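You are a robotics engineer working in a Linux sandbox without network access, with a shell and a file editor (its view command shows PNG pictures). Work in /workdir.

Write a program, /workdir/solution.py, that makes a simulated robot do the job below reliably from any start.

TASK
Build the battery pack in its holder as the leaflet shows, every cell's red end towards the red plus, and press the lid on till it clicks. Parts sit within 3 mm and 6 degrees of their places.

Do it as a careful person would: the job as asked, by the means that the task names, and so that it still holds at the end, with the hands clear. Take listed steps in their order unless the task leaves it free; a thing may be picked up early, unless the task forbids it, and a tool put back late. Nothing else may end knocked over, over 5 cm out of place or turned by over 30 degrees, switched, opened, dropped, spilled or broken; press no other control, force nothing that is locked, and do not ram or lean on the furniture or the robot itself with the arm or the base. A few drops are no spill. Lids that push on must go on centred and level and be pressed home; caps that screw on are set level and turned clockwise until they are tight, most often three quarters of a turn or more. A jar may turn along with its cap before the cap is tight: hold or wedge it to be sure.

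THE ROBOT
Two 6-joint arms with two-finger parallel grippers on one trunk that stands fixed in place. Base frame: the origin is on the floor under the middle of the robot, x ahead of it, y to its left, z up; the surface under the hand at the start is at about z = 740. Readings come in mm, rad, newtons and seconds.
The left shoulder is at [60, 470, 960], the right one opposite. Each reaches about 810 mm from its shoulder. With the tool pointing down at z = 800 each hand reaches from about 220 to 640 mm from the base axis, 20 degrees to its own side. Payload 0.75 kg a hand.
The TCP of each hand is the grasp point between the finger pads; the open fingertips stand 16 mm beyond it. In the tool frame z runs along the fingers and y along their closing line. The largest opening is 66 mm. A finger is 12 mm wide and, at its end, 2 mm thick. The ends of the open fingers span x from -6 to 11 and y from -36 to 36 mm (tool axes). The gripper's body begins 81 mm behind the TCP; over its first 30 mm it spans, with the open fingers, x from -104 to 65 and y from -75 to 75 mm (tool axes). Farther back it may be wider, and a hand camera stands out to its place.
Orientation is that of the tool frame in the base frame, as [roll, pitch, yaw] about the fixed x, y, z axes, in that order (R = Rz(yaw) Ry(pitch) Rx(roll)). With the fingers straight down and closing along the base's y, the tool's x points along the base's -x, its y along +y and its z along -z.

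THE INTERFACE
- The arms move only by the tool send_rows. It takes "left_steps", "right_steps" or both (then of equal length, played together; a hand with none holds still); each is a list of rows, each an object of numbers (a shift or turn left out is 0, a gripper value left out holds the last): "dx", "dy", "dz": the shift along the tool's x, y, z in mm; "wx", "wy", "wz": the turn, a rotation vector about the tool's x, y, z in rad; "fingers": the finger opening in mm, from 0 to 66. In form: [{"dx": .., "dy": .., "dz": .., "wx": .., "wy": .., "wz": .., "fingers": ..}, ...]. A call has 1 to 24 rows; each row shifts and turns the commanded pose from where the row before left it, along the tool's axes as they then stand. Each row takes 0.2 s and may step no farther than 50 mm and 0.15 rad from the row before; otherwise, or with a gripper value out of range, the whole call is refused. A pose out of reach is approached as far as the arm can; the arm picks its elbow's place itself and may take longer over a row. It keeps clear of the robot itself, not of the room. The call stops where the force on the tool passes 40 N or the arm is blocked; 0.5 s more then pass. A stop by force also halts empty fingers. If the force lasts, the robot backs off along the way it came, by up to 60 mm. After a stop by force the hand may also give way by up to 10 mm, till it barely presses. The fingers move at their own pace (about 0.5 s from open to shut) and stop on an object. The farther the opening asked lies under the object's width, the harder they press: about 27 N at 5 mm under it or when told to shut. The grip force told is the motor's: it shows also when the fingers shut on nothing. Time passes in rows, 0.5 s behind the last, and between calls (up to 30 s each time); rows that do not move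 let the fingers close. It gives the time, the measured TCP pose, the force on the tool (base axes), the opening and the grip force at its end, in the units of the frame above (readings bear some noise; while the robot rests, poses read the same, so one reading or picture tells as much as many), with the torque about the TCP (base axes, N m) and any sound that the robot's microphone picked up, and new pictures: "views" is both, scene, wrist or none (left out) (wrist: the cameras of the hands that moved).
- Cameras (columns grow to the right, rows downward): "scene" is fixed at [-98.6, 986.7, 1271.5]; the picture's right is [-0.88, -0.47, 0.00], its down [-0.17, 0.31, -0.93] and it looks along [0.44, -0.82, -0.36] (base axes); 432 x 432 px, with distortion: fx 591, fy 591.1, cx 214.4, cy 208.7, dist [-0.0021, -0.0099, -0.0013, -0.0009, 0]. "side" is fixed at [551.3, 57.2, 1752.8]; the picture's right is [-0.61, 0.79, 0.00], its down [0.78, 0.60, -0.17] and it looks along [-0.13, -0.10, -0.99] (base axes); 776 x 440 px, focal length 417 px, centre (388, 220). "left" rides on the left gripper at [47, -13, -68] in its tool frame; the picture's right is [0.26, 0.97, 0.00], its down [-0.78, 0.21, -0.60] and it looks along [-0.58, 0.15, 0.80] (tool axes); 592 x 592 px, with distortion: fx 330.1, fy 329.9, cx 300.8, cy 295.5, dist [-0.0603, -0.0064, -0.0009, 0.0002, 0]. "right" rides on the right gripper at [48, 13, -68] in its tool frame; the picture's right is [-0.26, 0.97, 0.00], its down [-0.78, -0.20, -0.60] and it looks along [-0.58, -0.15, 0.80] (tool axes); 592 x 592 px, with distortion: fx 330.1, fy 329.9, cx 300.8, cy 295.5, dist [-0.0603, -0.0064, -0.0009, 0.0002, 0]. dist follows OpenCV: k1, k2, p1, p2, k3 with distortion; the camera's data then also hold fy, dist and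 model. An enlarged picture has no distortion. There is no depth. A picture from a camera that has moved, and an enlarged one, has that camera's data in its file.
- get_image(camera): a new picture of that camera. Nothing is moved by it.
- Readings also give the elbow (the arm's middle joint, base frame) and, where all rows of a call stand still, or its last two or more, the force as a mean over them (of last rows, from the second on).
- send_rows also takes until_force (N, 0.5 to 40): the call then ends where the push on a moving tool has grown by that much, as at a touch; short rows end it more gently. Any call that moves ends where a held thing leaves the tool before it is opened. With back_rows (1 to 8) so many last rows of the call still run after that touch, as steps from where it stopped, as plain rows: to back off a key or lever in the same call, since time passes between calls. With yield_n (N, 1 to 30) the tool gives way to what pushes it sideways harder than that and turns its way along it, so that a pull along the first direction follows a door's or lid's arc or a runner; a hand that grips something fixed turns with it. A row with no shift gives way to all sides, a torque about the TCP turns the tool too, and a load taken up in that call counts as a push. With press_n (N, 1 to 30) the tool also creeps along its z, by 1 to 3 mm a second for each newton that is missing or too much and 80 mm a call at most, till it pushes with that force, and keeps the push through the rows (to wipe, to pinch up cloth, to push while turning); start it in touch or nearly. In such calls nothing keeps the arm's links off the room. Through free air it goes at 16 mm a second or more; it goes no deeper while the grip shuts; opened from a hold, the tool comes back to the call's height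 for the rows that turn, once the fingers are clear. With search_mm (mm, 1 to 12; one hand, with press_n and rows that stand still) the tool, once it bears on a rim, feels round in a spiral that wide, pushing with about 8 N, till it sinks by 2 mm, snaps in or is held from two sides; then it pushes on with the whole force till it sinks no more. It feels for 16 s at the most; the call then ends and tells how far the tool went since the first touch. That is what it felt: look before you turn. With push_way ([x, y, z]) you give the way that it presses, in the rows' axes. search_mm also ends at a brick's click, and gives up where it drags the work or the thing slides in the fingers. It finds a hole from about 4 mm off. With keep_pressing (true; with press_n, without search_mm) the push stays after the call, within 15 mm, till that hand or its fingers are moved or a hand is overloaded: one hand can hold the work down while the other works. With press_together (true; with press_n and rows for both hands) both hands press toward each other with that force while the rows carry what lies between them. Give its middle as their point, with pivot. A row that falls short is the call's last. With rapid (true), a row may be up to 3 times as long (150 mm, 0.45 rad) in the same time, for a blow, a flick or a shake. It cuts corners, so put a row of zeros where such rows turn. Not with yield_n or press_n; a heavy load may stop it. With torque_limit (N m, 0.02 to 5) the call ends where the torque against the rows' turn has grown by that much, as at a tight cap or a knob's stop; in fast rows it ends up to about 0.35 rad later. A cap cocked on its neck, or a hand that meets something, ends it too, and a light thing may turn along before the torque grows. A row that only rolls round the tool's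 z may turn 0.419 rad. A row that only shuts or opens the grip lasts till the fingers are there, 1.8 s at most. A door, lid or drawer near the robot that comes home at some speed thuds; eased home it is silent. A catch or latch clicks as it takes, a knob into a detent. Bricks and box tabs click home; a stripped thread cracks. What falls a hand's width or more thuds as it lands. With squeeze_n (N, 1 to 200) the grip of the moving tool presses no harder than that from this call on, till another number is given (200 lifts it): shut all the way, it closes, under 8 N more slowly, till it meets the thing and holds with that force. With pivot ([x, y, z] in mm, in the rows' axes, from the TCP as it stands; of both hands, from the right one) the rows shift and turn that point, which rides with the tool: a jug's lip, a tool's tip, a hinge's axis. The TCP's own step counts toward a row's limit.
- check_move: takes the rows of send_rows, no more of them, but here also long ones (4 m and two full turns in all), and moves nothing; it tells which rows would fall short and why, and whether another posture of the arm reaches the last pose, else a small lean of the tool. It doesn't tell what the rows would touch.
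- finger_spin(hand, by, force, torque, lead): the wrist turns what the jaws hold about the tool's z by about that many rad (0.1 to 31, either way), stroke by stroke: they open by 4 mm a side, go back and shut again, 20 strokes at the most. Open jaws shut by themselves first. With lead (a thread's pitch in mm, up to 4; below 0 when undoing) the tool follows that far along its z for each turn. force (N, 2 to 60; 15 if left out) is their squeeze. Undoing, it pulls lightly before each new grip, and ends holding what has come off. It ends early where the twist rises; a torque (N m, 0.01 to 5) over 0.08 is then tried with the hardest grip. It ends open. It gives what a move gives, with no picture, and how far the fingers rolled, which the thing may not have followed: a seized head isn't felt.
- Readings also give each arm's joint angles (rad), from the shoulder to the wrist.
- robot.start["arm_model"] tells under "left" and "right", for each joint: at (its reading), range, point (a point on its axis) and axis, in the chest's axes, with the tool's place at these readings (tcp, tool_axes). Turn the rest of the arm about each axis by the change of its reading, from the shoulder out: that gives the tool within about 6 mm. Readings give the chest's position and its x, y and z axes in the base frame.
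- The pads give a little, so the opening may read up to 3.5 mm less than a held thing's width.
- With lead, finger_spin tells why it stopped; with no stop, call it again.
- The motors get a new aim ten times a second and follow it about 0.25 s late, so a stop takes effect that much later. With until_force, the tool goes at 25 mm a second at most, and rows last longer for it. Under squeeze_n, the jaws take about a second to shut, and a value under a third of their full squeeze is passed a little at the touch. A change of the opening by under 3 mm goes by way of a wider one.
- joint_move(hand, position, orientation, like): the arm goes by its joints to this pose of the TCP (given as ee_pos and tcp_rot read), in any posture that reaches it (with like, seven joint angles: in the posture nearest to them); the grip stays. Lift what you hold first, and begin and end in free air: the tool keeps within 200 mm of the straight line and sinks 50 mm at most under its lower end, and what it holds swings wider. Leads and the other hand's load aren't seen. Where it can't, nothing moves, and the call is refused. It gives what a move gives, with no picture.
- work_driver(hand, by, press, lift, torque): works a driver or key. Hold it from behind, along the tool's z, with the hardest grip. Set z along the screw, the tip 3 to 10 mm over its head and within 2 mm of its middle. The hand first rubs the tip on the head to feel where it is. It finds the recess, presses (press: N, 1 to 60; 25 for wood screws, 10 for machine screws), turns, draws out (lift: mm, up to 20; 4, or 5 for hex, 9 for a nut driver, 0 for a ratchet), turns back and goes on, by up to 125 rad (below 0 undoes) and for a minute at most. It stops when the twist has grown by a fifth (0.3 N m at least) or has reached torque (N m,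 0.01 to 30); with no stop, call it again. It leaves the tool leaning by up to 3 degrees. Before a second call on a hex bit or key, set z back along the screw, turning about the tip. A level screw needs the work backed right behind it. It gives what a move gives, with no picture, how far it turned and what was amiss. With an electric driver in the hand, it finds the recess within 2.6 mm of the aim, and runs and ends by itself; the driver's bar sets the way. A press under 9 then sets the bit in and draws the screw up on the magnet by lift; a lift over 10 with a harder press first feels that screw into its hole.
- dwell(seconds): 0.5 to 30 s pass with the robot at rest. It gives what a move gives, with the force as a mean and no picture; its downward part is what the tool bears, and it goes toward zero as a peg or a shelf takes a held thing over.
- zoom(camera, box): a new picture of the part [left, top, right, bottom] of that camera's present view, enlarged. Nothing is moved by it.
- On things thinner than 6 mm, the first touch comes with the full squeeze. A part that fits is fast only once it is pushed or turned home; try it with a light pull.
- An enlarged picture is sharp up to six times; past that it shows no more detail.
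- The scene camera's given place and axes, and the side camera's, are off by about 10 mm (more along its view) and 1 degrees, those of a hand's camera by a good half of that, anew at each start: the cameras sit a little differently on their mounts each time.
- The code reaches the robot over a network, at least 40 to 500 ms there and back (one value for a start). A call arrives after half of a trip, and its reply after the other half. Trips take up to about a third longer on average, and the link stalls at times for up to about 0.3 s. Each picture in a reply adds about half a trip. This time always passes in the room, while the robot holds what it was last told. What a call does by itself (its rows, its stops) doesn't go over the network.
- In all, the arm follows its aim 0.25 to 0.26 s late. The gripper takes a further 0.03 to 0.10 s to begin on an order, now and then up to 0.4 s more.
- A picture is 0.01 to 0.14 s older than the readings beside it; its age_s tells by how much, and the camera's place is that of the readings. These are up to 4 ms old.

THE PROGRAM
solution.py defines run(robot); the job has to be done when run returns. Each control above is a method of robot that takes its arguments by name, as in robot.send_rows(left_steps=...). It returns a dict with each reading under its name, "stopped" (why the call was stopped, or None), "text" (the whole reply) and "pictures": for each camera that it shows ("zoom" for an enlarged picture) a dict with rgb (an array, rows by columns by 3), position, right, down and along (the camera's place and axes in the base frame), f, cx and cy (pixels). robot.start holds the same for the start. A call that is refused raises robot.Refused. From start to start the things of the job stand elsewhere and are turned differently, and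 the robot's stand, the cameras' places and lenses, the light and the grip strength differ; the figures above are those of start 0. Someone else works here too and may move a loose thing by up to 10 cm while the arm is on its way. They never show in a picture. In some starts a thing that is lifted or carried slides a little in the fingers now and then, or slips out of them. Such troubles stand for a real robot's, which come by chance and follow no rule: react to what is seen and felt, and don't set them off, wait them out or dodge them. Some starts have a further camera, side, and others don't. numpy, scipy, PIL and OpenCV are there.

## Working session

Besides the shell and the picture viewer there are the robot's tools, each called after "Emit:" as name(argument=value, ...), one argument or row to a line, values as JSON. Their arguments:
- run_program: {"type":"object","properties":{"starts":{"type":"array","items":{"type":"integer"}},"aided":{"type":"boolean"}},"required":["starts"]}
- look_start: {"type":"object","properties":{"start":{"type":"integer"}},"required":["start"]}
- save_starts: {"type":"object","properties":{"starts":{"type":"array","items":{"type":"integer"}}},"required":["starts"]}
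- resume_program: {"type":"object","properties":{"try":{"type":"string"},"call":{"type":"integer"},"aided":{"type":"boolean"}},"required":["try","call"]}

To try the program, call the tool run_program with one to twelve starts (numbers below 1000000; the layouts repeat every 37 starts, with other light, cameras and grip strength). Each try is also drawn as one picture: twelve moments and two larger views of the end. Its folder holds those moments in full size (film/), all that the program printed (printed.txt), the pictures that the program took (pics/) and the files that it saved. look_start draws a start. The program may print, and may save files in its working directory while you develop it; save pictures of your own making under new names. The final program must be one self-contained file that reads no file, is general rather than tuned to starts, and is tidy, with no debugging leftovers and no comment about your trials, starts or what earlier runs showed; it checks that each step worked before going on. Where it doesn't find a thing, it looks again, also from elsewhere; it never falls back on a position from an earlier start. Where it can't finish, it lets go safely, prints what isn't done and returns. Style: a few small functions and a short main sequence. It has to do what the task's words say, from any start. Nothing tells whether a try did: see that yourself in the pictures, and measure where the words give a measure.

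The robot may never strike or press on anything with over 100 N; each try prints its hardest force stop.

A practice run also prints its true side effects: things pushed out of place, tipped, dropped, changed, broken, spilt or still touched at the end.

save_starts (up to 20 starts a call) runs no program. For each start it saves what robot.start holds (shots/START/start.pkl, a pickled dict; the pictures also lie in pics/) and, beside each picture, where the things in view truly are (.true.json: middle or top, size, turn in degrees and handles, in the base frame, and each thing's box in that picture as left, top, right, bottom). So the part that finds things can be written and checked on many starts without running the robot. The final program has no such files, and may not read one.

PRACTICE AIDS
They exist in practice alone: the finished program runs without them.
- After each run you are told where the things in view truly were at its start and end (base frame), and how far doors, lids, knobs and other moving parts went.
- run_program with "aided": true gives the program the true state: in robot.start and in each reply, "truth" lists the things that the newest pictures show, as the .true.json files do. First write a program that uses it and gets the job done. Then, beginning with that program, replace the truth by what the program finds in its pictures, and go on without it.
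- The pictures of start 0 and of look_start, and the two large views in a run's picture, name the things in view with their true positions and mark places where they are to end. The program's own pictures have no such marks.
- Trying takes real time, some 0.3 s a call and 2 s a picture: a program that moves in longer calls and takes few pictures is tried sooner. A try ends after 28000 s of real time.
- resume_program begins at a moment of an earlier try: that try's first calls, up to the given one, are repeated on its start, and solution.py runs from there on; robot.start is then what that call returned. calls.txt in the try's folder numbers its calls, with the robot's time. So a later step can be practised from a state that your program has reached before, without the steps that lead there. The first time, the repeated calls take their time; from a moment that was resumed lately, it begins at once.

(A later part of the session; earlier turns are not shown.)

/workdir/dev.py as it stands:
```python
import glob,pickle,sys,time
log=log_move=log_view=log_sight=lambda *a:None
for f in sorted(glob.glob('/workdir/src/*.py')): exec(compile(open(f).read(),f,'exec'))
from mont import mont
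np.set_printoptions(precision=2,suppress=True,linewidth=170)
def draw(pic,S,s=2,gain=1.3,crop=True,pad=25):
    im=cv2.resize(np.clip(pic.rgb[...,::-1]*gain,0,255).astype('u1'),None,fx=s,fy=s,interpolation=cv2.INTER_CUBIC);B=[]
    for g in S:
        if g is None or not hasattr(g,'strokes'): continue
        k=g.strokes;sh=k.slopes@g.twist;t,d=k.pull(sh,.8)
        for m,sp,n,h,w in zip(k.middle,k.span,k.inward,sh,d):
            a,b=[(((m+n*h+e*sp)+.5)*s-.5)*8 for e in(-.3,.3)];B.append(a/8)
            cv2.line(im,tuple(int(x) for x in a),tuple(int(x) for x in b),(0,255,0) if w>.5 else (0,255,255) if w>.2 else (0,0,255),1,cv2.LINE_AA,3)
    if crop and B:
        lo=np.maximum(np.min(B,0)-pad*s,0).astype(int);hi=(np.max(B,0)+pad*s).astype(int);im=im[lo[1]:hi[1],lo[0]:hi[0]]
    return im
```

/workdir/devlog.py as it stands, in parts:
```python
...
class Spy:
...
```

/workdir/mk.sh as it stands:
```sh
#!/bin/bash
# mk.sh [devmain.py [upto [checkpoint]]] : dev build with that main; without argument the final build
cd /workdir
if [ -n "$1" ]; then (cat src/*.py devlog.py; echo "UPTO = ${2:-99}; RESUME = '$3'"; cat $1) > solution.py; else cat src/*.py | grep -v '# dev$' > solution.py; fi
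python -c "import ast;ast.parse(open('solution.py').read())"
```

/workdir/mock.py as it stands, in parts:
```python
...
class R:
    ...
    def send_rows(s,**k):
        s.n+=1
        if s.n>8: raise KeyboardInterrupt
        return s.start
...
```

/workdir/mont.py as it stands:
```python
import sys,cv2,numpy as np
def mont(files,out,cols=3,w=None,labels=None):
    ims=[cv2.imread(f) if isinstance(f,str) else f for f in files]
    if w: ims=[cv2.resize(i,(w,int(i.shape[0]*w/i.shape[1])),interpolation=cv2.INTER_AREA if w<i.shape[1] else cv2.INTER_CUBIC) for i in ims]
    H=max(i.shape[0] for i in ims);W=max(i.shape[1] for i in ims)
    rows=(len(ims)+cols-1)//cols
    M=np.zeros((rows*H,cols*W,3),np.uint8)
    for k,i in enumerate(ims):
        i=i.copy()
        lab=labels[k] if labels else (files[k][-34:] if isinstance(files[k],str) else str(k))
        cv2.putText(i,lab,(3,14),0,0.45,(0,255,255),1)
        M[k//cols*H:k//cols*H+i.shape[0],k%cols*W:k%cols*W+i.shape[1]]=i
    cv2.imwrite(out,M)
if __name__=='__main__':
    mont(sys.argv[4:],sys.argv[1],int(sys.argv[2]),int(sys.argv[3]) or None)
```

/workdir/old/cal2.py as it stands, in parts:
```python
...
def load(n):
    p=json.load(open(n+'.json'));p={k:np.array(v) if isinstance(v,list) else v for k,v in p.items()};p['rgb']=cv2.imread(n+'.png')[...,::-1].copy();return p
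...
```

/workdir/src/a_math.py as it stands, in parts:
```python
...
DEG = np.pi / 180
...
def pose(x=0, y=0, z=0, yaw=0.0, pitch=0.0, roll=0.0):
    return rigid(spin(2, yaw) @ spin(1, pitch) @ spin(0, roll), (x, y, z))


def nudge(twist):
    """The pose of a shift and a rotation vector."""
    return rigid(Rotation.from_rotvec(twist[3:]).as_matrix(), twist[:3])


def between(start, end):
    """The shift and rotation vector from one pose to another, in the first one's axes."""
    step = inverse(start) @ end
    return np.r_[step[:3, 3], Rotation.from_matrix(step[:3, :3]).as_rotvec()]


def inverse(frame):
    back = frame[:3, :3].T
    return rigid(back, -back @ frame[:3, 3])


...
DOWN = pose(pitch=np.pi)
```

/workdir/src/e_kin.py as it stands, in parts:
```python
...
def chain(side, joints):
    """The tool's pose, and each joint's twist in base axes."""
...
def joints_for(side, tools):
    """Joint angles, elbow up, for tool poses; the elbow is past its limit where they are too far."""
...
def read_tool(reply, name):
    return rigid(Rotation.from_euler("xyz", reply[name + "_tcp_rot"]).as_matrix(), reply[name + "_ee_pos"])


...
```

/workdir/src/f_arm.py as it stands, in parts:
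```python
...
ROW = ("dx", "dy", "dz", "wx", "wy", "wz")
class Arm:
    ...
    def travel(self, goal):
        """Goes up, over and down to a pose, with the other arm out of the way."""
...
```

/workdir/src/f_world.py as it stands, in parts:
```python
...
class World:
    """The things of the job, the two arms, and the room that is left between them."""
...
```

```bash
cd /workdir && cat > a15.py <<'E'
from dev import *
D=pickle.load(open(sys.argv[1]+'/D.pkl','rb'));np.set_printoptions(precision=1)
f=lambda v:' '.join('%5.1f'%x for x in v)
q0=joints_for(-1,D[0]['cmd']);print(q0)
for d in D:
    c=joints_for(-1,d['cmd']);q=joints_for(-1,d['tool'])
    print('%-7s'%d['tag'],'c',f(1e3*(c-q0)),'| q',f(1e3*(q-q0)),'| p',f(between(D[0]['tool'],d['tool'])[:3]))
E
python a15.py runs/015_start0
```

```text
[ 0.7  0.5  1.6 -0.2  0.9 -2.3]
zero    c   0.0   0.0   0.0   0.0   0.0   0.0 | q   3.3  -4.0  -4.6   7.9   1.9   6.7 | p   0.0   0.0   0.0
zero    c   0.0   0.0   0.0   0.0   0.0   0.0 | q   3.0  -4.4  -2.2   8.1  -0.4   4.6 | p  -0.3  -0.3   0.3
zero    c   0.0   0.0   0.0   0.0   0.0   0.0 | q   2.1  -2.8  -4.3  10.2   1.3   2.3 | p  -0.2  -0.3   0.7
zero    c   0.0   0.0   0.0   0.0   0.0   0.0 | q   2.1  -2.7  -3.4  10.1   0.3   2.6 | p  -0.3  -0.4   1.0
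zero    c   0.0   0.0   0.0   0.0   0.0   0.0 | q   3.0  -3.3  -1.6   6.9   0.1   5.6 | p  -0.6  -0.7   1.0
zero    c   0.0   0.0   0.0   0.0   0.0   0.0 | q   2.9  -3.2  -0.7   6.7  -0.9   5.9 | p  -0.8  -0.8   1.2
zero    c   0.0   0.0   0.0   0.0   0.0   0.0 | q   2.1  -2.5  -1.4   8.9   0.4   3.6 | p  -0.9  -1.0   1.4
zero    c   0.0   0.0   0.0   0.0   0.0   0.0 | q   1.7  -2.4  -0.5   8.7  -0.7   3.5 | p  -0.9  -1.2   1.7
t10.5   c   0.9   0.9  -1.6  -0.0   0.8   0.8 | q   1.6  -2.2  -0.1   8.7  -1.4   3.5 | p  -1.0  -1.3   1.9
t10.5   c   1.7   1.8  -3.2  -0.1   1.6   1.5 | q   1.9  -1.5  -1.4   7.8  -0.0   4.3 | p  -0.9  -1.2   2.0
t10.5   c   2.6   2.7  -4.8  -0.1   2.4   2.2 | q   1.8  -1.3  -0.9   7.7  -0.7   4.3 | p  -0.9  -1.3   2.1
t10.5   c   3.4   3.6  -6.3  -0.2   3.3   3.0 | q   2.0  -0.2  -1.7   7.6  -1.0   4.6 | p  -0.9  -1.1   2.5
t10.5   c   4.2   4.5  -7.9  -0.2   4.1   3.7 | q   2.1   0.4  -2.7   7.6  -0.5   4.7 | p  -0.8  -0.9   2.5
t10.5   c   5.1   5.4  -9.5  -0.3   4.9   4.5 | q   2.1   2.1  -4.2   8.1   1.7   2.5 | p  -1.0  -1.0   2.9
t10.5   c   5.9   6.4 -11.1  -0.3   5.7   5.2 | q   4.0   1.8  -4.0   9.8   0.6   2.3 | p  -1.6   0.1   2.7
t10.5   c   6.8   7.3 -12.7  -0.4   6.6   6.0 | q   4.8   1.5  -3.5   7.7  -0.8   4.4 | p  -1.5   0.3   2.6
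t10.5   c   7.6   8.2 -14.3  -0.4   7.4   6.7 | q   5.0   1.7  -3.9   7.7  -0.7   4.6 | p  -1.5   0.4   2.6
t10.5   c   8.5   9.1 -16.0  -0.5   8.2   7.4 | q   5.2   2.1  -5.0   7.7   0.1   4.6 | p  -1.3   0.6   2.6
t10.5   c   9.3  10.0 -17.6  -0.5   9.0   8.2 | q   5.4   4.1  -7.0   7.8   2.9   4.8 | p  -1.6   0.6   3.0
t10.5   c  10.1  11.0 -19.2  -0.5   9.9   8.9 | q   8.5   7.2 -10.6   7.2   4.0   8.1 | p  -2.0   2.2   3.4
t10.5   c  11.0  11.9 -20.8  -0.6  10.7   9.6 | q   8.7   7.5 -11.8   7.4   4.9   8.1 | p  -1.8   2.4   3.3
t10.5   c  11.8  12.8 -22.4  -0.6  11.5  10.3 | q   9.2   7.5 -12.2   7.7   5.0   6.3 | p  -1.9   2.7   3.1
t1-0.5  c  11.0  11.9 -20.8  -0.6  10.7   9.6 | q   9.5   8.3 -11.7   7.4   3.8   7.0 | p  -2.1   2.8   3.6
t1-0.5  c  10.1  11.0 -19.2  -0.5   9.9   8.9 | q   9.6   8.7 -13.3   7.6   4.9   6.8 | p  -1.9   3.0   3.4
t1-0.5  c   9.3  10.0 -17.6  -0.5   9.0   8.2 | q   9.6   9.4 -14.8   7.8   5.8   6.6 | p  -1.7   3.2   3.4
t1-0.5  c   8.5   9.1 -16.0  -0.5   8.2   7.4 | q   9.6   9.5 -14.7   7.7   5.6   6.6 | p  -1.7   3.2   3.5
t1-0.5  c   7.6   8.2 -14.3  -0.4   7.4   6.7 | q   9.6   9.5 -14.7   7.7   5.6   6.6 | p  -1.7   3.2   3.5
t1-0.5  c   6.8   7.3 -12.7  -0.4   6.6   6.0 | q   9.5   9.4 -14.4   7.7   5.4   6.5 | p  -1.7   3.1   3.5
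t1-0.5  c   5.9   6.4 -11.1  -0.3   5.7   5.2 | q   9.3   9.5 -13.9   7.7   4.7   6.5 | p  -1.7   3.0   3.7
t1-0.5  c   5.1   5.4  -9.5  -0.3   4.9   4.5 | q   8.1  10.8 -16.1   8.0   8.4   5.9 | p  -1.5   2.4   3.9
t1-0.5  c   4.2   4.5  -7.9  -0.2   4.1   3.7 | q   7.9  10.8 -15.7   7.9   8.0   5.8 | p  -1.5   2.3   4.0
t1-0.5  c   3.4   3.6  -6.3  -0.2   3.3   3.0 | q   6.5  10.8 -13.8   7.9   5.9   4.8 | p  -1.4   1.6   4.5
t1-0.5  c   2.6   2.7  -4.8  -0.1   2.4   2.2 | q   6.3  10.8 -13.4   7.8   5.5   4.7 | p  -1.4   1.5   4.6
t1-0.5  c   1.7   1.8  -3.2  -0.1   1.6   1.5 | q   4.0  10.8 -13.5   7.5   7.4   2.6 | p  -0.9   0.3   4.7
t1-0.5  c   0.9   0.9  -1.6  -0.0   0.8   0.8 | q   3.9  10.5 -11.9   7.2   6.0   2.9 | p  -1.2   0.1   5.0
t1-0.5  c   0.0   0.0   0.0   0.0   0.0   0.0 | q   3.7  10.3 -10.7   7.1   5.0   3.0 | p  -1.3  -0.1   5.1
t00.5   c  -0.7   0.9  -2.0   0.3   1.0  -1.1 | q   1.7  10.2  -9.0   6.3   3.8   1.7 | p  -1.0  -1.2   5.6
t00.5   c  -1.3   1.7  -4.0   0.7   2.0  -2.1 | q   1.6  10.2  -8.1   6.2   3.0   1.9 | p  -1.2  -1.3   5.8
t00.5   c  -2.0   2.6  -6.0   1.0   3.0  -3.1 | q   0.8  10.7  -9.0   8.3   4.6  -0.4 | p  -1.2  -1.5   5.9
t00.5   c  -2.7   3.5  -8.0   1.4   4.0  -4.2 | q  -0.4  10.4  -8.1   8.4   3.8  -1.5 | p  -1.0  -2.0   6.0
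t00.5   c  -3.3   4.4 -10.1   1.7   5.0  -5.2 | q  -0.9  10.2  -7.7   8.7   3.3  -3.1 | p  -0.9  -2.2   6.1
t00.5   c  -4.0   5.2 -12.1   2.0   6.0  -6.3 | q  -1.7  10.3  -8.3   8.9   3.7  -4.1 | p  -0.6  -2.4   6.0
t00.5   c  -4.7   6.1 -14.1   2.4   7.0  -7.3 | q  -2.2  11.2  -9.9   9.1   4.3  -4.9 | p  -0.2  -2.4   6.1
t00.5   c  -5.3   7.0 -16.1   2.7   8.0  -8.4 | q  -4.8  11.5 -10.1   9.6   3.7  -7.7 | p   0.5  -3.3   6.4
t00.5   c  -6.0   7.9 -18.2   3.0   9.0  -9.4 | q  -4.8  11.7 -10.9   9.7   4.2  -7.9 | p   0.6  -3.2   6.3
t00.5   c  -6.6   8.8 -20.2   3.4  10.0 -10.4 | q  -4.5  11.5 -10.9   7.8   3.2  -6.4 | p   1.0  -3.1   6.2
t00.5   c  -7.3   9.7 -22.2   3.7  11.0 -11.5 | q  -6.6  11.2 -13.5  11.0   6.7 -12.8 | p   1.6  -3.5   5.7
t00.5   c  -8.0  10.6 -24.3   4.0  12.0 -12.5 | q  -6.1  11.2 -13.9   9.1   5.7 -11.2 | p   2.0  -3.3   5.5
t00.5   c  -8.6  11.5 -26.3   4.4  13.0 -13.5 | q  -7.1  11.4 -15.4   9.5   6.9 -12.6 | p   2.5  -3.5   5.4
t00.5   c  -9.3  12.4 -28.4   4.7  14.0 -14.6 | q  -7.2  12.1 -21.6  10.1  11.1 -12.0 | p   3.8  -2.8   4.3
t0-0.5  c  -8.6  11.5 -26.3   4.4  13.0 -13.5 | q  -7.3  12.6 -22.8  10.2  11.8 -12.3 | p   4.0  -2.7   4.3
t0-0.5  c  -8.0  10.6 -24.3   4.0  12.0 -12.5 | q  -7.5  12.6 -23.3  10.3  12.2 -12.5 | p   4.1  -2.7   4.2
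t0-0.5  c  -7.3   9.7 -22.2   3.7  11.0 -11.5 | q  -7.6  12.8 -23.7  10.4  12.4 -12.7 | p   4.2  -2.7   4.2
t0-0.5  c  -6.6   8.8 -20.2   3.4  10.0 -10.4 | q  -7.5  12.8 -23.2  10.3  12.0 -12.5 | p   4.1  -2.7   4.3
t0-0.5  c  -6.0   7.9 -18.2   3.0   9.0  -9.4 | q  -7.3  12.9 -22.6  10.1  11.3 -12.1 | p   4.0  -2.7   4.5
t0-0.5  c  -5.3   7.0 -16.1   2.7   8.0  -8.4 | q  -7.1  12.6 -21.7  10.0  10.8 -11.7 | p   3.8  -2.7   4.5
t0-0.5  c  -4.7   6.1 -14.1   2.4   7.0  -7.3 | q  -7.6  13.0 -18.5  11.3   8.5 -12.6 | p   2.9  -3.2   5.4
t0-0.5  c  -4.0   5.2 -12.1   2.0   6.0  -6.3 | q  -6.0  13.0 -17.5   8.1   8.6  -8.7 | p   2.5  -3.1   5.5
t0-0.5  c  -3.3   4.4 -10.1   1.7   5.0  -5.2 | q  -6.1  12.7 -16.5  10.6   8.8  -9.4 | p   1.9  -3.1   5.6
t0-0.5  c  -2.7   3.5  -8.0   1.4   4.0  -4.2 | q  -5.5  12.5 -14.6  10.2   7.2  -8.3 | p   1.5  -3.1   5.9
t0-0.5  c  -2.0   2.6  -6.0   1.0   3.0  -3.1 | q  -4.5  12.4 -12.9   9.7   5.8  -6.8 | p   0.9  -2.9   6.2
t0-0.5  c  -1.3   1.7  -4.0   0.7   2.0  -2.1 | q  -4.0  12.4 -11.0   9.3   4.0  -5.6 | p   0.4  -2.9   6.6
t0-0.5  c  -0.7   0.9  -2.0   0.3   1.0  -1.1 | q  -3.5  12.3  -9.5  10.8   4.1  -6.1 | p  -0.4  -2.9   6.8
t0-0.5  c   0.0   0.0   0.0   0.0   0.0   0.0 | q  -3.3  12.1  -6.8  10.4   1.7  -5.2 | p  -0.9  -3.1   7.3
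r5      c   0.0   0.0   0.0   0.0   0.0  -2.0 | q  -2.3  11.9  -6.1  10.1   1.4  -3.9 | p  -1.3  -2.8   7.3
r5      c   0.0   0.0   0.0   0.0   0.0  -4.0 | q  -1.7  12.0  -5.0   9.8   0.4  -2.9 | p  -1.7  -2.7   7.5
r5      c   0.0   0.0   0.0   0.0   0.0  -6.0 | q  -1.1  11.9  -4.5   8.9   0.4  -7.6 | p  -1.9  -2.7   7.6
r5      c   0.0   0.0   0.0   0.0   0.0  -8.0 | q  -1.0  12.9  -6.7   9.1   4.4  -7.9 | p  -2.0  -2.8   7.5
r5      c   0.0   0.0   0.0   0.0   0.0 -10.0 | q  -0.9  12.7  -6.3   9.1   4.2  -7.7 | p  -2.1  -2.8   7.5
r5      c   0.0   0.0   0.0   0.0   0.0 -12.0 | q  -1.2  12.4  -5.7  12.0   1.5 -15.7 | p  -2.1  -2.3   7.5
r5      c   0.0   0.0   0.0   0.0   0.0 -14.0 | q  -1.0  12.5  -5.2  11.9   0.9 -15.4 | p  -2.3  -2.3   7.7
r5      c   0.0   0.0   0.0   0.0   0.0 -16.0 | q  -2.0  12.0  -3.9  14.2  -1.8 -19.7 | p  -2.2  -2.3   7.8
r5      c   0.0   0.0   0.0   0.0   0.0 -18.0 | q  -1.8  11.9  -3.3  13.6  -2.0 -25.9 | p  -2.3  -2.4   7.9
r5      c   0.0   0.0   0.0   0.0   0.0 -20.0 | q  -2.0  11.7  -3.0  13.6  -2.2 -26.0 | p  -2.3  -2.5   7.9
r5      c   0.0   0.0   0.0   0.0   0.0 -22.0 | q  -2.2  11.6  -2.7  13.6  -2.3 -26.2 | p  -2.3  -2.6   7.9
r5      c   0.0   0.0   0.0   0.0   0.0 -24.0 | q  -2.2  11.4  -2.8  13.6  -2.1 -26.2 | p  -2.3  -2.6   7.8
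r5      c   0.0   0.0   0.0   0.0   0.0 -26.0 | q  -2.3  11.2  -2.5  13.7  -2.2 -26.4 | p  -2.3  -2.7   7.8
r5      c   0.0   0.0   0.0   0.0   0.0 -28.0 | q  -0.7  11.0  -2.0   4.2  -1.1 -24.3 | p  -1.9  -3.3   7.7
r4      c   0.5  -0.7   1.6  -2.1  -2.2 -26.0 | q  -0.6  10.9  -1.5   4.1  -1.5 -24.1 | p  -2.1  -3.3   7.7
r4      c   1.0  -1.4   3.3  -4.3  -4.5 -23.9 | q  -0.5  10.7  -1.2   4.0  -1.6 -23.9 | p  -2.2  -3.3   7.7
r4      c   1.5  -2.1   4.9  -6.4  -6.7 -21.8 | q  -0.5  10.7  -1.2   4.0  -1.6 -23.9 | p  -2.2  -3.3   7.7
r4      c   2.1  -2.8   6.5  -8.6  -8.9 -19.8 | q  -0.2  10.7  -1.1   3.9  -1.6 -23.5 | p  -2.3  -3.2   7.7
r4      c   2.6  -3.5   8.1 -10.8 -11.1 -17.7 | q   1.4  10.7  -0.1  -5.0  -5.8 -15.8 | p  -1.5  -3.1   7.8
r4      c   3.1  -4.2   9.8 -12.9 -13.3 -15.6 | q   1.5  10.2   1.0  -5.1  -6.5 -15.5 | p  -1.7  -3.2   7.8
r4      c   3.6  -4.9  11.4 -15.1 -15.6 -13.4 | q   1.8  10.1   2.0  -5.3  -7.3 -15.0 | p  -1.9  -3.2   8.0
r4      c   4.1  -5.6  13.0 -17.3 -17.8 -11.3 | q   1.8   9.9   2.8  -5.4  -7.8 -14.8 | p  -2.0  -3.3   8.1
r4      c   4.7  -6.3  14.6 -19.6 -20.0  -9.2 | q   1.5  10.4   2.0  -3.5  -6.1 -16.5 | p  -2.3  -3.3   8.1
r4      c   5.2  -7.0  16.2 -21.8 -22.2  -7.0 | q   2.5  10.6  10.7 -10.5 -20.7  -7.3 | p  -2.7  -3.5  10.1
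r4      c   5.7  -7.7  17.8 -24.0 -24.4  -4.9 | q   2.6  11.0  10.5 -10.6 -20.8  -7.1 | p  -2.8  -3.4  10.1
r4      c   6.2  -8.3  19.5 -26.3 -26.6  -2.7 | q   2.8  10.7  10.8 -10.7 -20.9  -6.9 | p  -2.8  -3.4  10.1
r4      c   6.7  -9.0  21.1 -28.6 -28.7  -0.5 | q   4.1   9.7  13.0 -14.7 -23.5  -8.5 | p  -2.9  -3.3  10.0
r4      c   7.3  -9.7  22.7 -30.8 -30.9   1.7 | q   4.1   9.4  13.8 -14.8 -24.0  -8.3 | p  -3.0  -3.4  10.1
zero    c   7.3  -9.7  22.7 -30.8 -30.9   1.7 | q   5.3   9.6  14.2 -18.0 -23.6  -4.8 | p  -3.3  -3.4  10.1
zero    c   7.3  -9.7  22.7 -30.8 -30.9   1.7 | q   4.8   8.8  15.1 -17.6 -24.3  -7.6 | p  -3.2  -3.6  10.0
zero    c   7.3  -9.7  22.7 -30.8 -30.9   1.7 | q   4.4   9.1  14.7 -15.5 -22.7  -9.4 | p  -3.5  -3.7  10.1
zero    c   7.3  -9.7  22.7 -30.8 -30.9   1.7 | q   4.5   8.9  15.1 -15.6 -22.9  -9.2 | p  -3.6  -3.7  10.1
zero    c   7.3  -9.7  22.7 -30.8 -30.9   1.7 | q   4.5   8.5  15.8 -15.6 -23.2  -9.1 | p  -3.6  -3.8  10.0
zero    c   7.3  -9.7  22.7 -30.8 -30.9   1.7 | q   4.7   8.3  16.2 -15.7 -23.3  -8.9 | p  -3.7  -3.8  10.0
loop    c   7.3  -9.7  22.7 -30.8 -30.9   1.7 | q   9.2   8.5   5.9 -15.7 -19.1  -6.1 | p  -2.2  -0.3   7.6
loop    c   7.3  -9.7  22.7 -30.8 -30.9   1.7 | q   9.0   8.2   5.3 -17.4 -19.6  -5.2 | p  -1.7  -0.3   7.3
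loop    c   7.3  -9.7  22.7 -30.8 -30.9   1.7 | q   9.4   7.3   2.5 -16.5 -16.2  -7.1 | p  -1.2   0.1   6.3
loop    c   7.3  -9.7  22.7 -30.8 -30.9   1.7 | q   9.9   6.7   6.8 -15.4 -18.3  -6.7 | p  -2.5  -0.2   6.9
loop    c   7.3  -9.7  22.7 -30.8 -30.9   1.7 | q  10.9   7.1   8.8 -14.4 -18.9  -5.1 | p  -3.6  -0.1   7.5
loop    c   7.3  -9.7  22.7 -30.8 -30.9   1.7 | q  10.5   6.6   9.4 -16.2 -20.3  -4.2 | p  -3.1  -0.3   7.4
rloop   c   7.3  -9.7  22.7 -30.8 -30.9   1.7 | q   8.9   7.3  11.4 -20.9 -19.9  -3.2 | p  -3.0  -2.0   8.2
rloop   c   7.3  -9.7  22.7 -30.8 -30.9   1.7 | q   9.8   7.3  11.4 -22.3 -21.6  -0.3 | p  -2.9  -1.5   8.2
rloop   c   7.3  -9.7  22.7 -30.8 -30.9   1.7 | q  11.2   6.7  15.0 -27.1 -25.6   4.9 | p  -3.3  -1.6   8.6
rloop   c   7.3  -9.7  22.7 -30.8 -30.9   1.7 | q  10.9   6.6  14.9 -26.4 -24.5   6.0 | p  -3.4  -1.8   8.5
rloop   c   7.3  -9.7  22.7 -30.8 -30.9   1.7 | q  10.9   6.4  15.7 -28.4 -23.6   7.5 | p  -3.5  -2.3   8.6
rloop   c   7.3  -9.7  22.7 -30.8 -30.9   1.7 | q  10.5   6.0  14.1 -26.4 -19.9   7.2 | p  -3.5  -2.4   8.1
```

```bash
cd /workdir && cat > a15.py <<'E'
from dev import *
D=pickle.load(open(sys.argv[1]+'/D.pkl','rb'));np.set_printoptions(precision=1)
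f=lambda v:' '.join('%5.1f'%x for x in v)
q0=joints_for(-1,D[0]['cmd']);R=[]
for d in D:
    c=joints_for(-1,d['cmd']);q=joints_for(-1,d['tool']);j=np.array(d['q'])[[0,1,3,4,5,6]];R.append(j-q)
    if d['tag'] in('zero','r5','r4'): print('%-5s'%d['tag'],'| j',f(1e3*(j-q0)),'| rot c',f(1e3*between(D[0]['cmd'],d['cmd'])[3:]),'read',f(1e3*between(D[0]['cmd'],d['tool'])[3:]),'fk',f(1e3*between(D[0]['cmd'],chain(-1,j)[0])[3:]))
print(np.mean(R,0)*1e3,np.std(R,0)*1e3)
E
python a15.py runs/015_start0
```

```text
zero  | j   2.4  -4.6  -4.4   8.6   1.1   4.6 | rot c   0.0   0.0   0.0 read  -8.8   1.0 -10.0 fk  -9.8   1.5  -9.3
zero  | j   2.4  -4.6  -3.4   8.6  -0.9   4.6 | rot c   0.0   0.0   0.0 read  -9.3   1.0  -8.0 fk -10.6   2.1  -9.1
zero  | j   2.4  -4.6  -3.4   8.6  -0.9   4.6 | rot c   0.0   0.0   0.0 read  -9.3  -1.0  -8.0 fk -10.6   2.1  -9.1
zero  | j   2.4  -4.6  -1.4   8.6  -0.9   4.6 | rot c   0.0   0.0   0.0 read  -9.3  -1.0  -8.0 fk  -9.4   0.5  -8.8
zero  | j   2.4  -4.6  -1.4   8.6  -0.9   4.6 | rot c   0.0   0.0   0.0 read  -7.3   0.0  -8.0 fk  -9.4   0.5  -8.8
zero  | j   2.4  -2.6  -1.4   8.6  -0.9   4.6 | rot c   0.0   0.0   0.0 read  -7.3   0.0  -8.0 fk  -8.2  -1.0  -8.5
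zero  | j   2.4  -2.6  -1.4   8.6  -0.9   4.6 | rot c   0.0   0.0   0.0 read  -7.3  -2.0  -8.0 fk  -8.2  -1.0  -8.5
zero  | j   2.4  -2.6   0.6   8.6  -0.9   4.6 | rot c   0.0   0.0   0.0 read  -7.3  -2.0  -8.0 fk  -7.0  -2.5  -8.2
r5    | j  -2.6  11.4  -4.4   8.6   1.1  -2.4 | rot c   0.0   0.0   2.0 read  -0.2 -11.0  -4.0 fk   1.1 -11.0  -4.7
r5    | j  -0.6  11.4  -4.4   8.6   1.1  -2.4 | rot c   0.0   0.0   4.0 read  -0.2 -11.0  -4.0 fk   0.7 -10.9  -2.7
r5    | j  -0.6  11.4  -4.4   8.6   1.1  -9.4 | rot c   0.0   0.0   6.0 read   0.4 -10.9   1.9 fk   0.6 -10.9   4.3
r5    | j  -0.6  11.4  -4.4   8.6   1.1  -9.4 | rot c   0.0   0.0   8.0 read   2.4 -12.9   1.9 fk   0.6 -10.9   4.3
r5    | j  -0.6  11.4  -4.4   8.6   1.1  -9.4 | rot c   0.0   0.0  10.0 read   2.4 -12.9   1.9 fk   0.6 -10.9   4.3
r5    | j  -0.6  11.4  -4.4   9.6  -0.9 -14.4 | rot c   0.0   0.0  12.0 read  -1.0 -12.8   7.7 fk  -1.3 -10.1   8.6
r5    | j  -0.6  11.4  -3.4  11.6  -0.9 -14.4 | rot c   0.0   0.0  14.0 read  -1.0 -12.8   7.7 fk  -1.8 -11.9   7.5
r5    | j  -0.6  11.4  -3.4  11.6  -2.9 -16.4 | rot c   0.0   0.0  16.0 read  -3.4 -12.8   9.7 fk  -3.2 -10.5   9.4
r5    | j  -0.6  11.4  -3.4  11.6  -2.9 -24.4 | rot c   0.0   0.0  18.0 read  -3.0 -12.7  16.5 fk  -3.3 -10.5  17.4
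r5    | j  -0.6  11.4  -3.4  11.6  -2.9 -24.4 | rot c   0.0   0.0  20.0 read  -3.0 -12.7  16.5 fk  -3.3 -10.5  17.4
r5    | j  -2.6  11.4  -3.4  11.6  -2.9 -24.4 | rot c   0.0  -0.0  22.0 read  -3.0 -12.7  16.5 fk  -2.8 -10.5  15.5
r5    | j  -2.6  11.4  -3.4  11.6  -2.9 -24.4 | rot c   0.0   0.0  24.0 read  -3.0 -12.7  16.5 fk  -2.8 -10.5  15.5
r5    | j  -2.6  11.4  -3.4  11.6  -0.9 -24.4 | rot c   0.0   0.0  26.0 read  -3.0 -12.7  16.5 fk  -1.4 -12.0  15.5
r5    | j  -0.6  11.4  -1.4   2.6  -0.9 -24.4 | rot c   0.0   0.0  28.0 read   2.6  -8.5  22.3 fk   4.1  -8.7  23.7
r4    | j  -0.6  11.4  -1.4   2.6  -0.9 -24.4 | rot c  -0.0   2.0  28.0 read   2.6  -8.5  22.3 fk   4.1  -8.7  23.7
r4    | j  -0.6   9.4  -1.4   2.6  -0.9 -24.4 | rot c  -0.1   4.0  28.0 read   2.6  -8.5  22.3 fk   2.9  -7.1  23.4
r4    | j  -0.6   9.4  -1.4   2.6  -0.9 -24.4 | rot c  -0.1   6.0  28.0 read   2.6  -8.5  22.3 fk   2.9  -7.1  23.4
r4    | j  -0.6   9.4  -1.4   2.6  -0.9 -24.4 | rot c  -0.1   8.0  28.0 read   2.6  -8.5  22.3 fk   2.9  -7.1  23.4
r4    | j   1.4   9.4  -1.4  -4.4  -5.9 -16.4 | rot c  -0.1  10.0  28.0 read   4.5  -1.5  22.2 fk   2.6   0.2  21.9
r4    | j   1.4   9.4   0.6  -5.4  -5.9 -16.4 | rot c  -0.2  12.0  28.0 read   4.5  -1.5  22.2 fk   4.3  -0.8  22.9
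r4    | j   1.4   9.4   0.6  -5.4  -5.9 -16.4 | rot c  -0.2  14.0  28.0 read   4.5  -1.5  22.2 fk   4.3  -0.8  22.9
r4    | j   2.4   9.4   2.6  -5.4  -5.9 -16.4 | rot c  -0.2  16.0  28.0 read   4.5  -1.5  22.2 fk   5.3  -2.3  24.2
r4    | j   2.4   9.4   2.6  -5.4  -7.9 -16.4 | rot c  -0.3  18.0  28.0 read   4.5  -3.5  22.2 fk   3.8  -1.0  24.2
r4    | j   2.4   9.4  10.6 -11.4 -21.9  -9.4 | rot c  -0.3  20.0  28.0 read   2.9   3.5  20.1 fk   1.7   5.7  22.5
r4    | j   2.4   9.4  12.6 -11.4 -23.9  -9.4 | rot c  -0.3  22.0  28.0 read   2.9   3.5  20.1 fk   1.4   5.6  22.8
r4    | j   2.4   9.4  12.6 -11.4 -23.9  -9.4 | rot c  -0.3  24.0  28.0 read   2.9   3.5  20.1 fk   1.4   5.6  22.8
r4    | j   4.4   9.4  14.6 -16.4 -23.9  -9.4 | rot c  -0.4  26.0  28.0 read   3.5   6.6  25.9 fk   4.7   6.7  28.4
r4    | j   4.4   8.4  14.6 -16.4 -23.9  -9.4 | rot c  -0.4  28.0  28.0 read   3.5   6.6  25.9 fk   4.1   7.5  28.3
zero  | j   4.4   8.4  14.6 -16.4 -23.9  -9.4 | rot c  -0.4  28.0  28.0 read   5.4   7.6  25.8 fk   4.1   7.5  28.3
zero  | j   4.4   8.4  16.6 -16.4 -24.9  -9.4 | rot c  -0.4  28.0  28.0 read   5.0   7.7  27.8 fk   4.6   6.6  28.6
zero  | j   4.4   8.4  16.6 -16.4 -24.9  -9.4 | rot c  -0.4  28.0  28.0 read   5.0   5.7  27.8 fk   4.6   6.6  28.6
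zero  | j   4.4   8.4  16.6 -16.4 -24.9  -9.4 | rot c  -0.4  28.0  28.0 read   5.0   5.7  27.8 fk   4.6   6.6  28.6
zero  | j   4.4   8.4  17.6 -16.4 -24.9  -9.4 | rot c  -0.4  28.0  28.0 read   5.0   5.7  27.8 fk   5.2   5.8  28.8
zero  | j   4.4   8.4  17.6 -16.4 -24.9  -9.4 | rot c  -0.4  28.0  28.0 read   5.0   5.7  27.8 fk   5.2   5.8  28.8
[ 0.1 -0.7  0.4 -0.8 -0.6 -0.1] [0.5 0.7 1.  1.  1.3 1.3]
```

```bash
cd /workdir && cat > m4.py <<'E'
def run(robot):
    robot = Spy(robot); world = World(robot); arm = world.arms[0]; D = []
    first = chain(arm.side, arm.aim)[0]
    arm.travel(pose(460, 180, 870, 2.3, 20 * DEG) @ DOWN)
    cmd = chain(arm.side, arm.aim)[0]
    A = between(cmd, chain(arm.side, arm.aim + np.array([.025, -.07, .035, .035, .035, .03]))[0])
    def go(tag, inc):
        nonlocal cmd
        new = cmd @ nudge(inc); mid = cmd @ nudge(A); near = new @ nudge(A * .25)
        twists = [A, between(mid, near), between(near, new), np.zeros(6)]; cmd = new
        r = robot.send_rows(left_steps=[dict(zip(ROW, map(float, t))) for t in twists])
        D.append(dict(tag=tag, cmd=cmd, rel=inverse(first) @ cmd, tool=read_tool(r, "left"), q=r["left_joint angles"], t=r["t"]))
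    E = np.eye(6)
    for _ in range(4): go("zero", np.zeros(6))
    for ax in (5, 4, 3):
        for _ in range(22): go(f"r{ax}", E[ax] * .0015)
    for ax in range(3):
        for _ in range(10): go(f"t{ax}", np.r_[cmd[ax, :3] * .25, 0, 0, 0])
    pickle.dump(D, open("D.pkl", "wb"))
    print(robot.check_move(left_steps=[dict(dx=-400, wz=.123)])["text"][:700])
E
./mk.sh m4.py
```

```text
(no output)
```

Emit:
run_program(
  starts=[0],
)

```text
start 0: the program ran to its end; ended at 171 s after 102 calls; force stops 0; side effects: none; picture: runs/016_start0/film.png
truly, at the start (base frame, mm): grey pack shell middle [347.0, -3.0, 746.0], turned -85.0 degrees; nickel contact plate middle [454.0, 308.0, 755.0], turned -89.0 degrees; nickel contact plate middle [455.0, 268.0, 755.0], turned -89.0 degrees; nickel contact plate middle [456.0, 228.0, 755.0], turned -89.0 degrees; nickel contact plate middle [456.0, 188.0, 755.0], turned -89.0 degrees; green guard board middle [510.0, 249.0, 755.0], turned -89.0 degrees; blue pack connector middle [358.0, 233.0, 749.0], turned 56.0 degrees; white thermal cutout middle [383.0, 326.0, 748.0], turned -137.0 degrees; lithium cell middle [413.0, -246.0, 755.0], turned -85.0 degrees; lithium cell middle [420.0, -330.0, 755.0], turned 95.0 degrees; lithium cell middle [450.0, -242.0, 755.0], turned -85.0 degrees; lithium cell middle [458.0, -326.0, 755.0], turned -85.0 degrees; lithium cell middle [488.0, -239.0, 755.0], turned 95.0 degrees; lithium cell middle [496.0, -323.0, 755.0], turned -85.0 degrees; lithium cell middle [526.0, -235.0, 755.0], turned 95.0 degrees; lithium cell middle [534.0, -319.0, 755.0], turned -85.0 degrees
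truly, at the end (base frame, mm): grey pack shell middle [347.0, -3.0, 746.0], turned -85.0 degrees; nickel contact plate middle [454.0, 308.0, 755.0], turned -89.0 degrees; nickel contact plate middle [455.0, 268.0, 755.0], turned -89.0 degrees; nickel contact plate middle [456.0, 228.0, 755.0], turned -89.0 degrees; nickel contact plate middle [456.0, 188.0, 755.0], turned -89.0 degrees; green guard board middle [510.0, 249.0, 755.0], turned -89.0 degrees; blue pack connector middle [358.0, 233.0, 749.0], turned 56.0 degrees; white thermal cutout middle [383.0, 326.0, 748.0], turned -137.0 degrees; lithium cell middle [413.0, -246.0, 755.0], turned -85.0 degrees; lithium cell middle [420.0, -330.0, 755.0], turned 95.0 degrees; lithium cell middle [450.0, -242.0, 755.0], turned -85.0 degrees; lithium cell middle [458.0, -326.0, 755.0], turned -85.0 degrees; lithium cell middle [488.0, -239.0, 755.0], turned 95.0 degrees; lithium cell middle [496.0, -323.0, 755.0], turned -85.0 degrees; lithium cell middle [526.0, -235.0, 755.0], turned 95.0 degrees; lithium cell middle [534.0, -319.0, 755.0], turned -85.0 degrees
left hand would fall short: row 1 (row 1: the arm would meet the robot's body; short by 113.0 mm and 0.035 rad; no clear posture reaches the last pose from here)
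```

```bash
cd /workdir && cat > a16.py <<'E'
from dev import *
D=pickle.load(open('runs/016_start0/D.pkl','rb'));np.set_printoptions(precision=1)
f=lambda v:' '.join('%5.1f'%x for x in v)
ref=D[3]['tool'];J0=chain(-1,np.array(D[3]['q'])[[0,1,3,4,5,6]])[0]
print(ref)
for d in D:
    T=d['tool'];J=chain(-1,np.array(d['q'])[[0,1,3,4,5,6]])[0]
    w=lambda a,b:1e3*Rotation.from_matrix(b[:3,:3]@a[:3,:3].T).as_rotvec()
    print('%-4s'%d['tag'],'c',f(w(D[3]['cmd'],d['cmd'])),'|',f((w(ref,T)+w(J0,J))/2),'| p',f(T[:3,3]-ref[:3,3]))
E
python a16.py
```

```text
[[  0.6  -0.7   0.2 455.5]
 [ -0.7  -0.7  -0.3 180.6]
 [  0.4   0.   -0.9 882.2]
 [  0.    0.    0.    1. ]]
zero c   0.0   0.0   0.0 |  -5.0   0.2  -0.2 | p   3.0   0.8  -1.7
zero c   0.0   0.0   0.0 |  -0.5  -0.6  -0.2 | p   3.3   1.5   0.1
zero c   0.0   0.0   0.0 |  -3.4   4.4   0.7 | p   0.3   0.6  -0.4
zero c   0.0   0.0   0.0 |   0.0   0.0   0.0 | p   0.0   0.0   0.0
r5   c   0.4  -0.4  -1.4 |  -3.3   0.8  -1.0 | p   1.4   1.2  -2.4
r5   c   0.8  -0.8  -2.8 |  -4.1   3.3  -3.2 | p   2.0   0.2   0.3
r5   c   1.1  -1.2  -4.2 |   0.9  -3.7  -2.9 | p   2.5   0.5   0.7
r5   c   1.5  -1.6  -5.6 |  -0.9  -1.3  -7.9 | p   1.3   0.5   0.2
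r5   c   1.9  -2.0  -7.0 |  -2.2   2.5  -8.1 | p   1.7   0.7  -1.7
r5   c   2.3  -2.4  -8.4 |   0.4   1.3  -4.3 | p   1.6  -1.2  -0.6
r5   c   2.6  -2.8  -9.8 |  -3.5  -4.9  -6.1 | p   3.2   1.1  -0.2
r5   c   3.0  -3.2 -11.2 |   0.9   1.0  -9.0 | p   2.0  -0.5  -1.4
r5   c   3.4  -3.6 -12.6 |   2.7  -4.4  -9.7 | p   0.9  -0.2  -2.9
r5   c   3.8  -4.0 -13.9 |   0.6   1.1 -11.4 | p   0.9   0.4  -1.5
r5   c   4.1  -4.4 -15.3 |   5.5  -5.4 -16.9 | p   1.6   0.7  -0.2
r5   c   4.5  -4.8 -16.7 |   4.2  -2.7 -14.8 | p  -0.2   2.0  -1.5
r5   c   4.9  -5.3 -18.1 |   1.4  -5.3 -16.3 | p   0.5   1.5  -1.2
r5   c   5.3  -5.7 -19.5 |   2.7  -1.6 -20.1 | p   0.5   1.2  -1.1
r5   c   5.6  -6.1 -20.9 |   2.8   0.8 -15.9 | p  -0.2   1.1  -1.3
r5   c   6.0  -6.5 -22.3 |   3.0   3.0 -18.1 | p   1.6   0.5  -0.5
r5   c   6.4  -6.9 -23.7 |   6.3  -8.1 -21.2 | p   0.7   0.5  -0.3
r5   c   6.8  -7.3 -25.1 |   1.6  -6.4 -23.5 | p   2.6   1.0   0.2
r5   c   7.1  -7.7 -26.5 |   9.2  -4.5 -23.9 | p   1.8   0.9  -1.6
r5   c   7.5  -8.1 -27.9 |   4.9   0.9 -23.6 | p   1.4   2.1  -1.1
r5   c   7.9  -8.5 -29.3 |   9.2  -8.7 -27.3 | p   2.3   1.8   0.2
r5   c   8.3  -8.9 -30.7 |   8.7  -2.8 -28.2 | p   1.4   2.3   1.3
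r4   c   7.1  -9.9 -30.7 |   8.2  -7.5 -32.3 | p  -0.3   1.4   0.2
r4   c   6.0 -10.9 -30.7 |   7.6  -9.7 -30.8 | p   0.8   1.7   0.6
r4   c   4.9 -11.9 -30.7 |   4.9  -8.3 -31.2 | p   1.6   0.8   0.8
r4   c   3.7 -12.9 -30.8 |   2.4  -3.8 -25.0 | p   0.3   2.0  -1.0
r4   c   2.6 -13.8 -30.8 |   3.5 -12.7 -29.2 | p   2.0   1.3  -1.4
r4   c   1.5 -14.8 -30.8 |   1.5  -6.4 -20.5 | p   0.2   0.4  -2.0
r4   c   0.4 -15.8 -30.8 |  -1.7 -10.4 -26.9 | p   1.8   0.3  -0.2
r4   c  -0.8 -16.8 -30.8 |   0.4  -9.4 -28.9 | p   1.4   0.9  -0.9
r4   c  -1.9 -17.8 -30.8 |  -3.4 -13.4 -27.8 | p   0.5   2.1   0.1
r4   c  -3.0 -18.8 -30.9 |  -3.2  -8.9 -28.2 | p  -0.2   2.3  -0.1
r4   c  -4.1 -19.8 -30.9 |  -3.8 -15.8 -29.8 | p   0.9   1.3   0.2
r4   c  -5.3 -20.8 -30.9 |  -4.4 -11.5 -25.3 | p  -0.7   1.7   0.0
r4   c  -6.4 -21.8 -30.9 |  -7.5 -17.2 -28.7 | p   0.0   1.0  -0.7
r4   c  -7.5 -22.7 -30.9 |  -7.9 -15.2 -26.2 | p  -1.0   1.5  -0.4
r4   c  -8.7 -23.7 -30.9 |  -6.8 -20.3 -29.3 | p  -0.6   2.2   0.3
r4   c  -9.8 -24.7 -31.0 |  -9.4 -17.6 -29.6 | p   0.4   1.0   0.3
r4   c -10.9 -25.7 -31.0 | -11.4 -22.9 -28.0 | p   1.0   2.0  -0.3
r4   c -12.0 -26.7 -31.0 | -10.4 -26.1 -32.2 | p   0.2   2.7  -0.6
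r4   c -13.2 -27.7 -31.0 | -11.1 -25.6 -31.7 | p   0.1   2.7  -0.8
r4   c -14.3 -28.7 -31.0 | -14.1 -27.3 -29.5 | p   0.6   2.3  -0.2
r4   c -15.4 -29.7 -31.0 | -17.1 -21.3 -25.1 | p   0.9   2.5   0.5
r4   c -16.5 -30.7 -31.0 | -15.8 -25.4 -28.4 | p   0.3   3.2  -0.6
r3   c -15.6 -31.7 -30.5 | -16.2 -21.2 -28.6 | p   0.2   2.5  -1.0
r3   c -14.7 -32.8 -29.9 | -12.9 -31.3 -26.4 | p   1.2   3.1   0.5
r3   c -13.8 -33.8 -29.3 | -10.1 -24.2 -22.4 | p  -0.6   2.3   0.3
r3   c -12.9 -34.8 -28.8 | -13.1 -28.2 -26.6 | p  -1.0   2.3   0.7
r3   c -12.0 -35.9 -28.2 | -11.7 -29.6 -24.1 | p  -0.8   1.8   0.3
r3   c -11.1 -36.9 -27.6 | -10.6 -32.1 -21.4 | p  -1.1   2.3   0.2
r3   c -10.2 -38.0 -27.0 | -11.4 -34.5 -24.4 | p  -0.2   2.8  -0.2
r3   c  -9.3 -39.0 -26.5 |  -7.6 -34.6 -20.4 | p  -0.4   3.2  -0.6
r3   c  -8.4 -40.1 -25.9 |  -7.2 -38.4 -22.0 | p  -0.4   3.1  -0.1
r3   c  -7.4 -41.1 -25.3 |  -7.6 -32.8 -24.2 | p  -2.3   3.5  -1.1
r3   c  -6.5 -42.2 -24.7 |   0.5 -37.6 -21.2 | p  -1.3   3.7  -0.4
r3   c  -5.6 -43.2 -24.2 |  -1.6 -37.7 -21.0 | p  -1.2   2.3   0.1
r3   c  -4.7 -44.3 -23.6 |  -4.7 -40.3 -23.7 | p  -2.0   3.7   0.4
r3   c  -3.8 -45.3 -23.0 |  -4.8 -42.2 -20.4 | p  -0.7   2.0   1.0
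r3   c  -2.9 -46.3 -22.4 |   0.8 -44.2 -17.5 | p  -2.4   1.8   0.0
r3   c  -2.0 -47.4 -21.9 |  -1.6 -40.7 -18.5 | p  -1.3   3.1   0.6
r3   c  -1.1 -48.4 -21.3 |   2.6 -44.1 -14.4 | p  -1.5   2.7  -0.2
r3   c  -0.2 -49.5 -20.7 |   1.9 -43.1 -16.1 | p  -2.8   2.1  -0.2
r3   c   0.7 -50.5 -20.1 |   4.1 -47.3 -17.9 | p  -1.4   3.2  -0.6
r3   c   1.7 -51.6 -19.6 |   1.7 -41.6 -14.2 | p  -1.4   3.7  -0.1
r3   c   2.6 -52.6 -19.0 |   4.8 -51.5 -17.0 | p  -0.5   3.6   1.1
r3   c   3.5 -53.7 -18.4 |   4.0 -43.6 -11.3 | p  -1.8   1.8   0.6
t0   c   3.5 -53.7 -18.4 |   5.3 -49.1 -13.8 | p  -1.1   3.1  -0.3
t0   c   3.5 -53.7 -18.4 |   1.1 -53.1 -15.4 | p   0.6   3.1   0.2
t0   c   3.5 -53.7 -18.4 |   5.6 -44.8 -15.0 | p  -1.3   3.5  -0.6
t0   c   3.5 -53.7 -18.4 |   7.8 -47.5 -10.5 | p  -1.6   3.9  -0.7
t0   c   3.5 -53.7 -18.4 |   5.5 -44.5 -12.9 | p  -1.0   3.2  -0.1
t0   c   3.5 -53.7 -18.4 |   2.0 -50.3 -15.2 | p  -1.1   3.1  -0.1
t0   c   3.5 -53.7 -18.4 |   2.6 -52.1  -8.5 | p  -1.5   2.5  -0.8
t0   c   3.5 -53.7 -18.4 |   6.8 -45.2  -9.5 | p  -2.1   2.8  -0.5
t0   c   3.5 -53.7 -18.4 |   4.7 -49.8 -11.6 | p  -1.0   3.9  -1.3
t0   c   3.5 -53.7 -18.4 |   4.0 -50.2 -13.2 | p  -0.1   4.7  -1.1
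t1   c   3.5 -53.7 -18.4 |   4.8 -45.6 -13.0 | p   0.6   5.8  -0.6
t1   c   3.5 -53.7 -18.4 |   8.7 -52.4 -12.1 | p   0.3   3.1  -0.2
t1   c   3.5 -53.7 -18.4 |   4.8 -44.7 -10.3 | p  -0.1   4.2   0.1
t1   c   3.5 -53.7 -18.4 |   3.9 -52.7 -13.3 | p  -0.4   4.9  -1.2
t1   c   3.5 -53.7 -18.4 |   2.2 -45.6  -9.2 | p  -0.9   5.2  -1.3
t1   c   3.5 -53.7 -18.4 |   3.1 -46.9  -9.7 | p  -1.1   4.0   0.8
t1   c   3.5 -53.7 -18.4 |   3.5 -46.3 -12.7 | p  -1.5   4.5   1.1
t1   c   3.5 -53.7 -18.4 |   4.5 -52.7 -15.2 | p  -2.3   6.1  -0.4
t1   c   3.5 -53.7 -18.4 |   3.7 -44.4  -9.1 | p  -2.9   6.3  -0.6
t1   c   3.5 -53.7 -18.4 |   5.1 -47.8 -11.2 | p  -1.7   7.7  -1.5
t2   c   3.5 -53.7 -18.4 |   2.1 -46.8 -12.1 | p  -0.8   6.4  -0.1
t2   c   3.5 -53.7 -18.4 |   5.8 -45.3  -8.4 | p  -1.7   6.6  -0.2
t2   c   3.5 -53.7 -18.4 |   6.2 -48.2 -11.8 | p  -2.6   8.2  -0.4
t2   c   3.5 -53.7 -18.4 |   2.3 -50.5 -10.3 | p  -0.9   7.0   0.5
t2   c   3.5 -53.7 -18.4 |   3.3 -49.6 -12.6 | p  -0.3   6.5   2.2
t2   c   3.5 -53.7 -18.4 |   3.9 -48.9  -7.4 | p  -1.1   5.6   2.0
t2   c   3.5 -53.7 -18.4 |   2.5 -44.0  -9.6 | p  -2.2   6.9   0.8
t2   c   3.5 -53.7 -18.4 |   4.2 -42.2  -9.9 | p  -3.0   6.4   1.3
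t2   c   3.5 -53.7 -18.4 |   6.1 -47.0  -9.9 | p  -2.2   7.0   2.0
t2   c   3.5 -53.7 -18.4 |   4.7 -43.8  -8.6 | p  -2.2   6.3   2.5
```

```bash
cd /workdir && cat > m4.py <<'E'
def run(robot):
    robot = Spy(robot); world = World(robot); arm = world.arms[0]; D = []
    first = chain(arm.side, arm.aim)[0]
    arm.travel(pose(460, 180, 870, 2.3, 20 * DEG) @ DOWN)
    cmd = chain(arm.side, arm.aim)[0]
    def go(tag, inc):
        nonlocal cmd
        cmd = cmd @ nudge(inc)
        r = robot.send_rows(left_steps=[dict(zip(ROW, map(float, t))) for t in [inc] + 3 * [np.zeros(6)]])
        D.append(dict(tag=tag, cmd=cmd, rel=inverse(first) @ cmd, tool=read_tool(r, "left"), q=r["left_joint angles"], t=r["t"], F=r["left_force"], M=r["left_moment"]))
        return r
    E = np.eye(6)
    for _ in range(4): r = go("zero", np.zeros(6))
    print(r["text"][:900])
    for ax, st, n in ((5, .002, 16), (5, -.002, 16), (1, .3, 14), (1, -.3, 14), (3, .002, 12), (3, -.002, 12)):
        for _ in range(n): go(f"{ax}{st:+}", E[ax] * st)
    pickle.dump(D, open("D.pkl", "wb"))
E
./mk.sh m4.py
```

```text
(no output)
```

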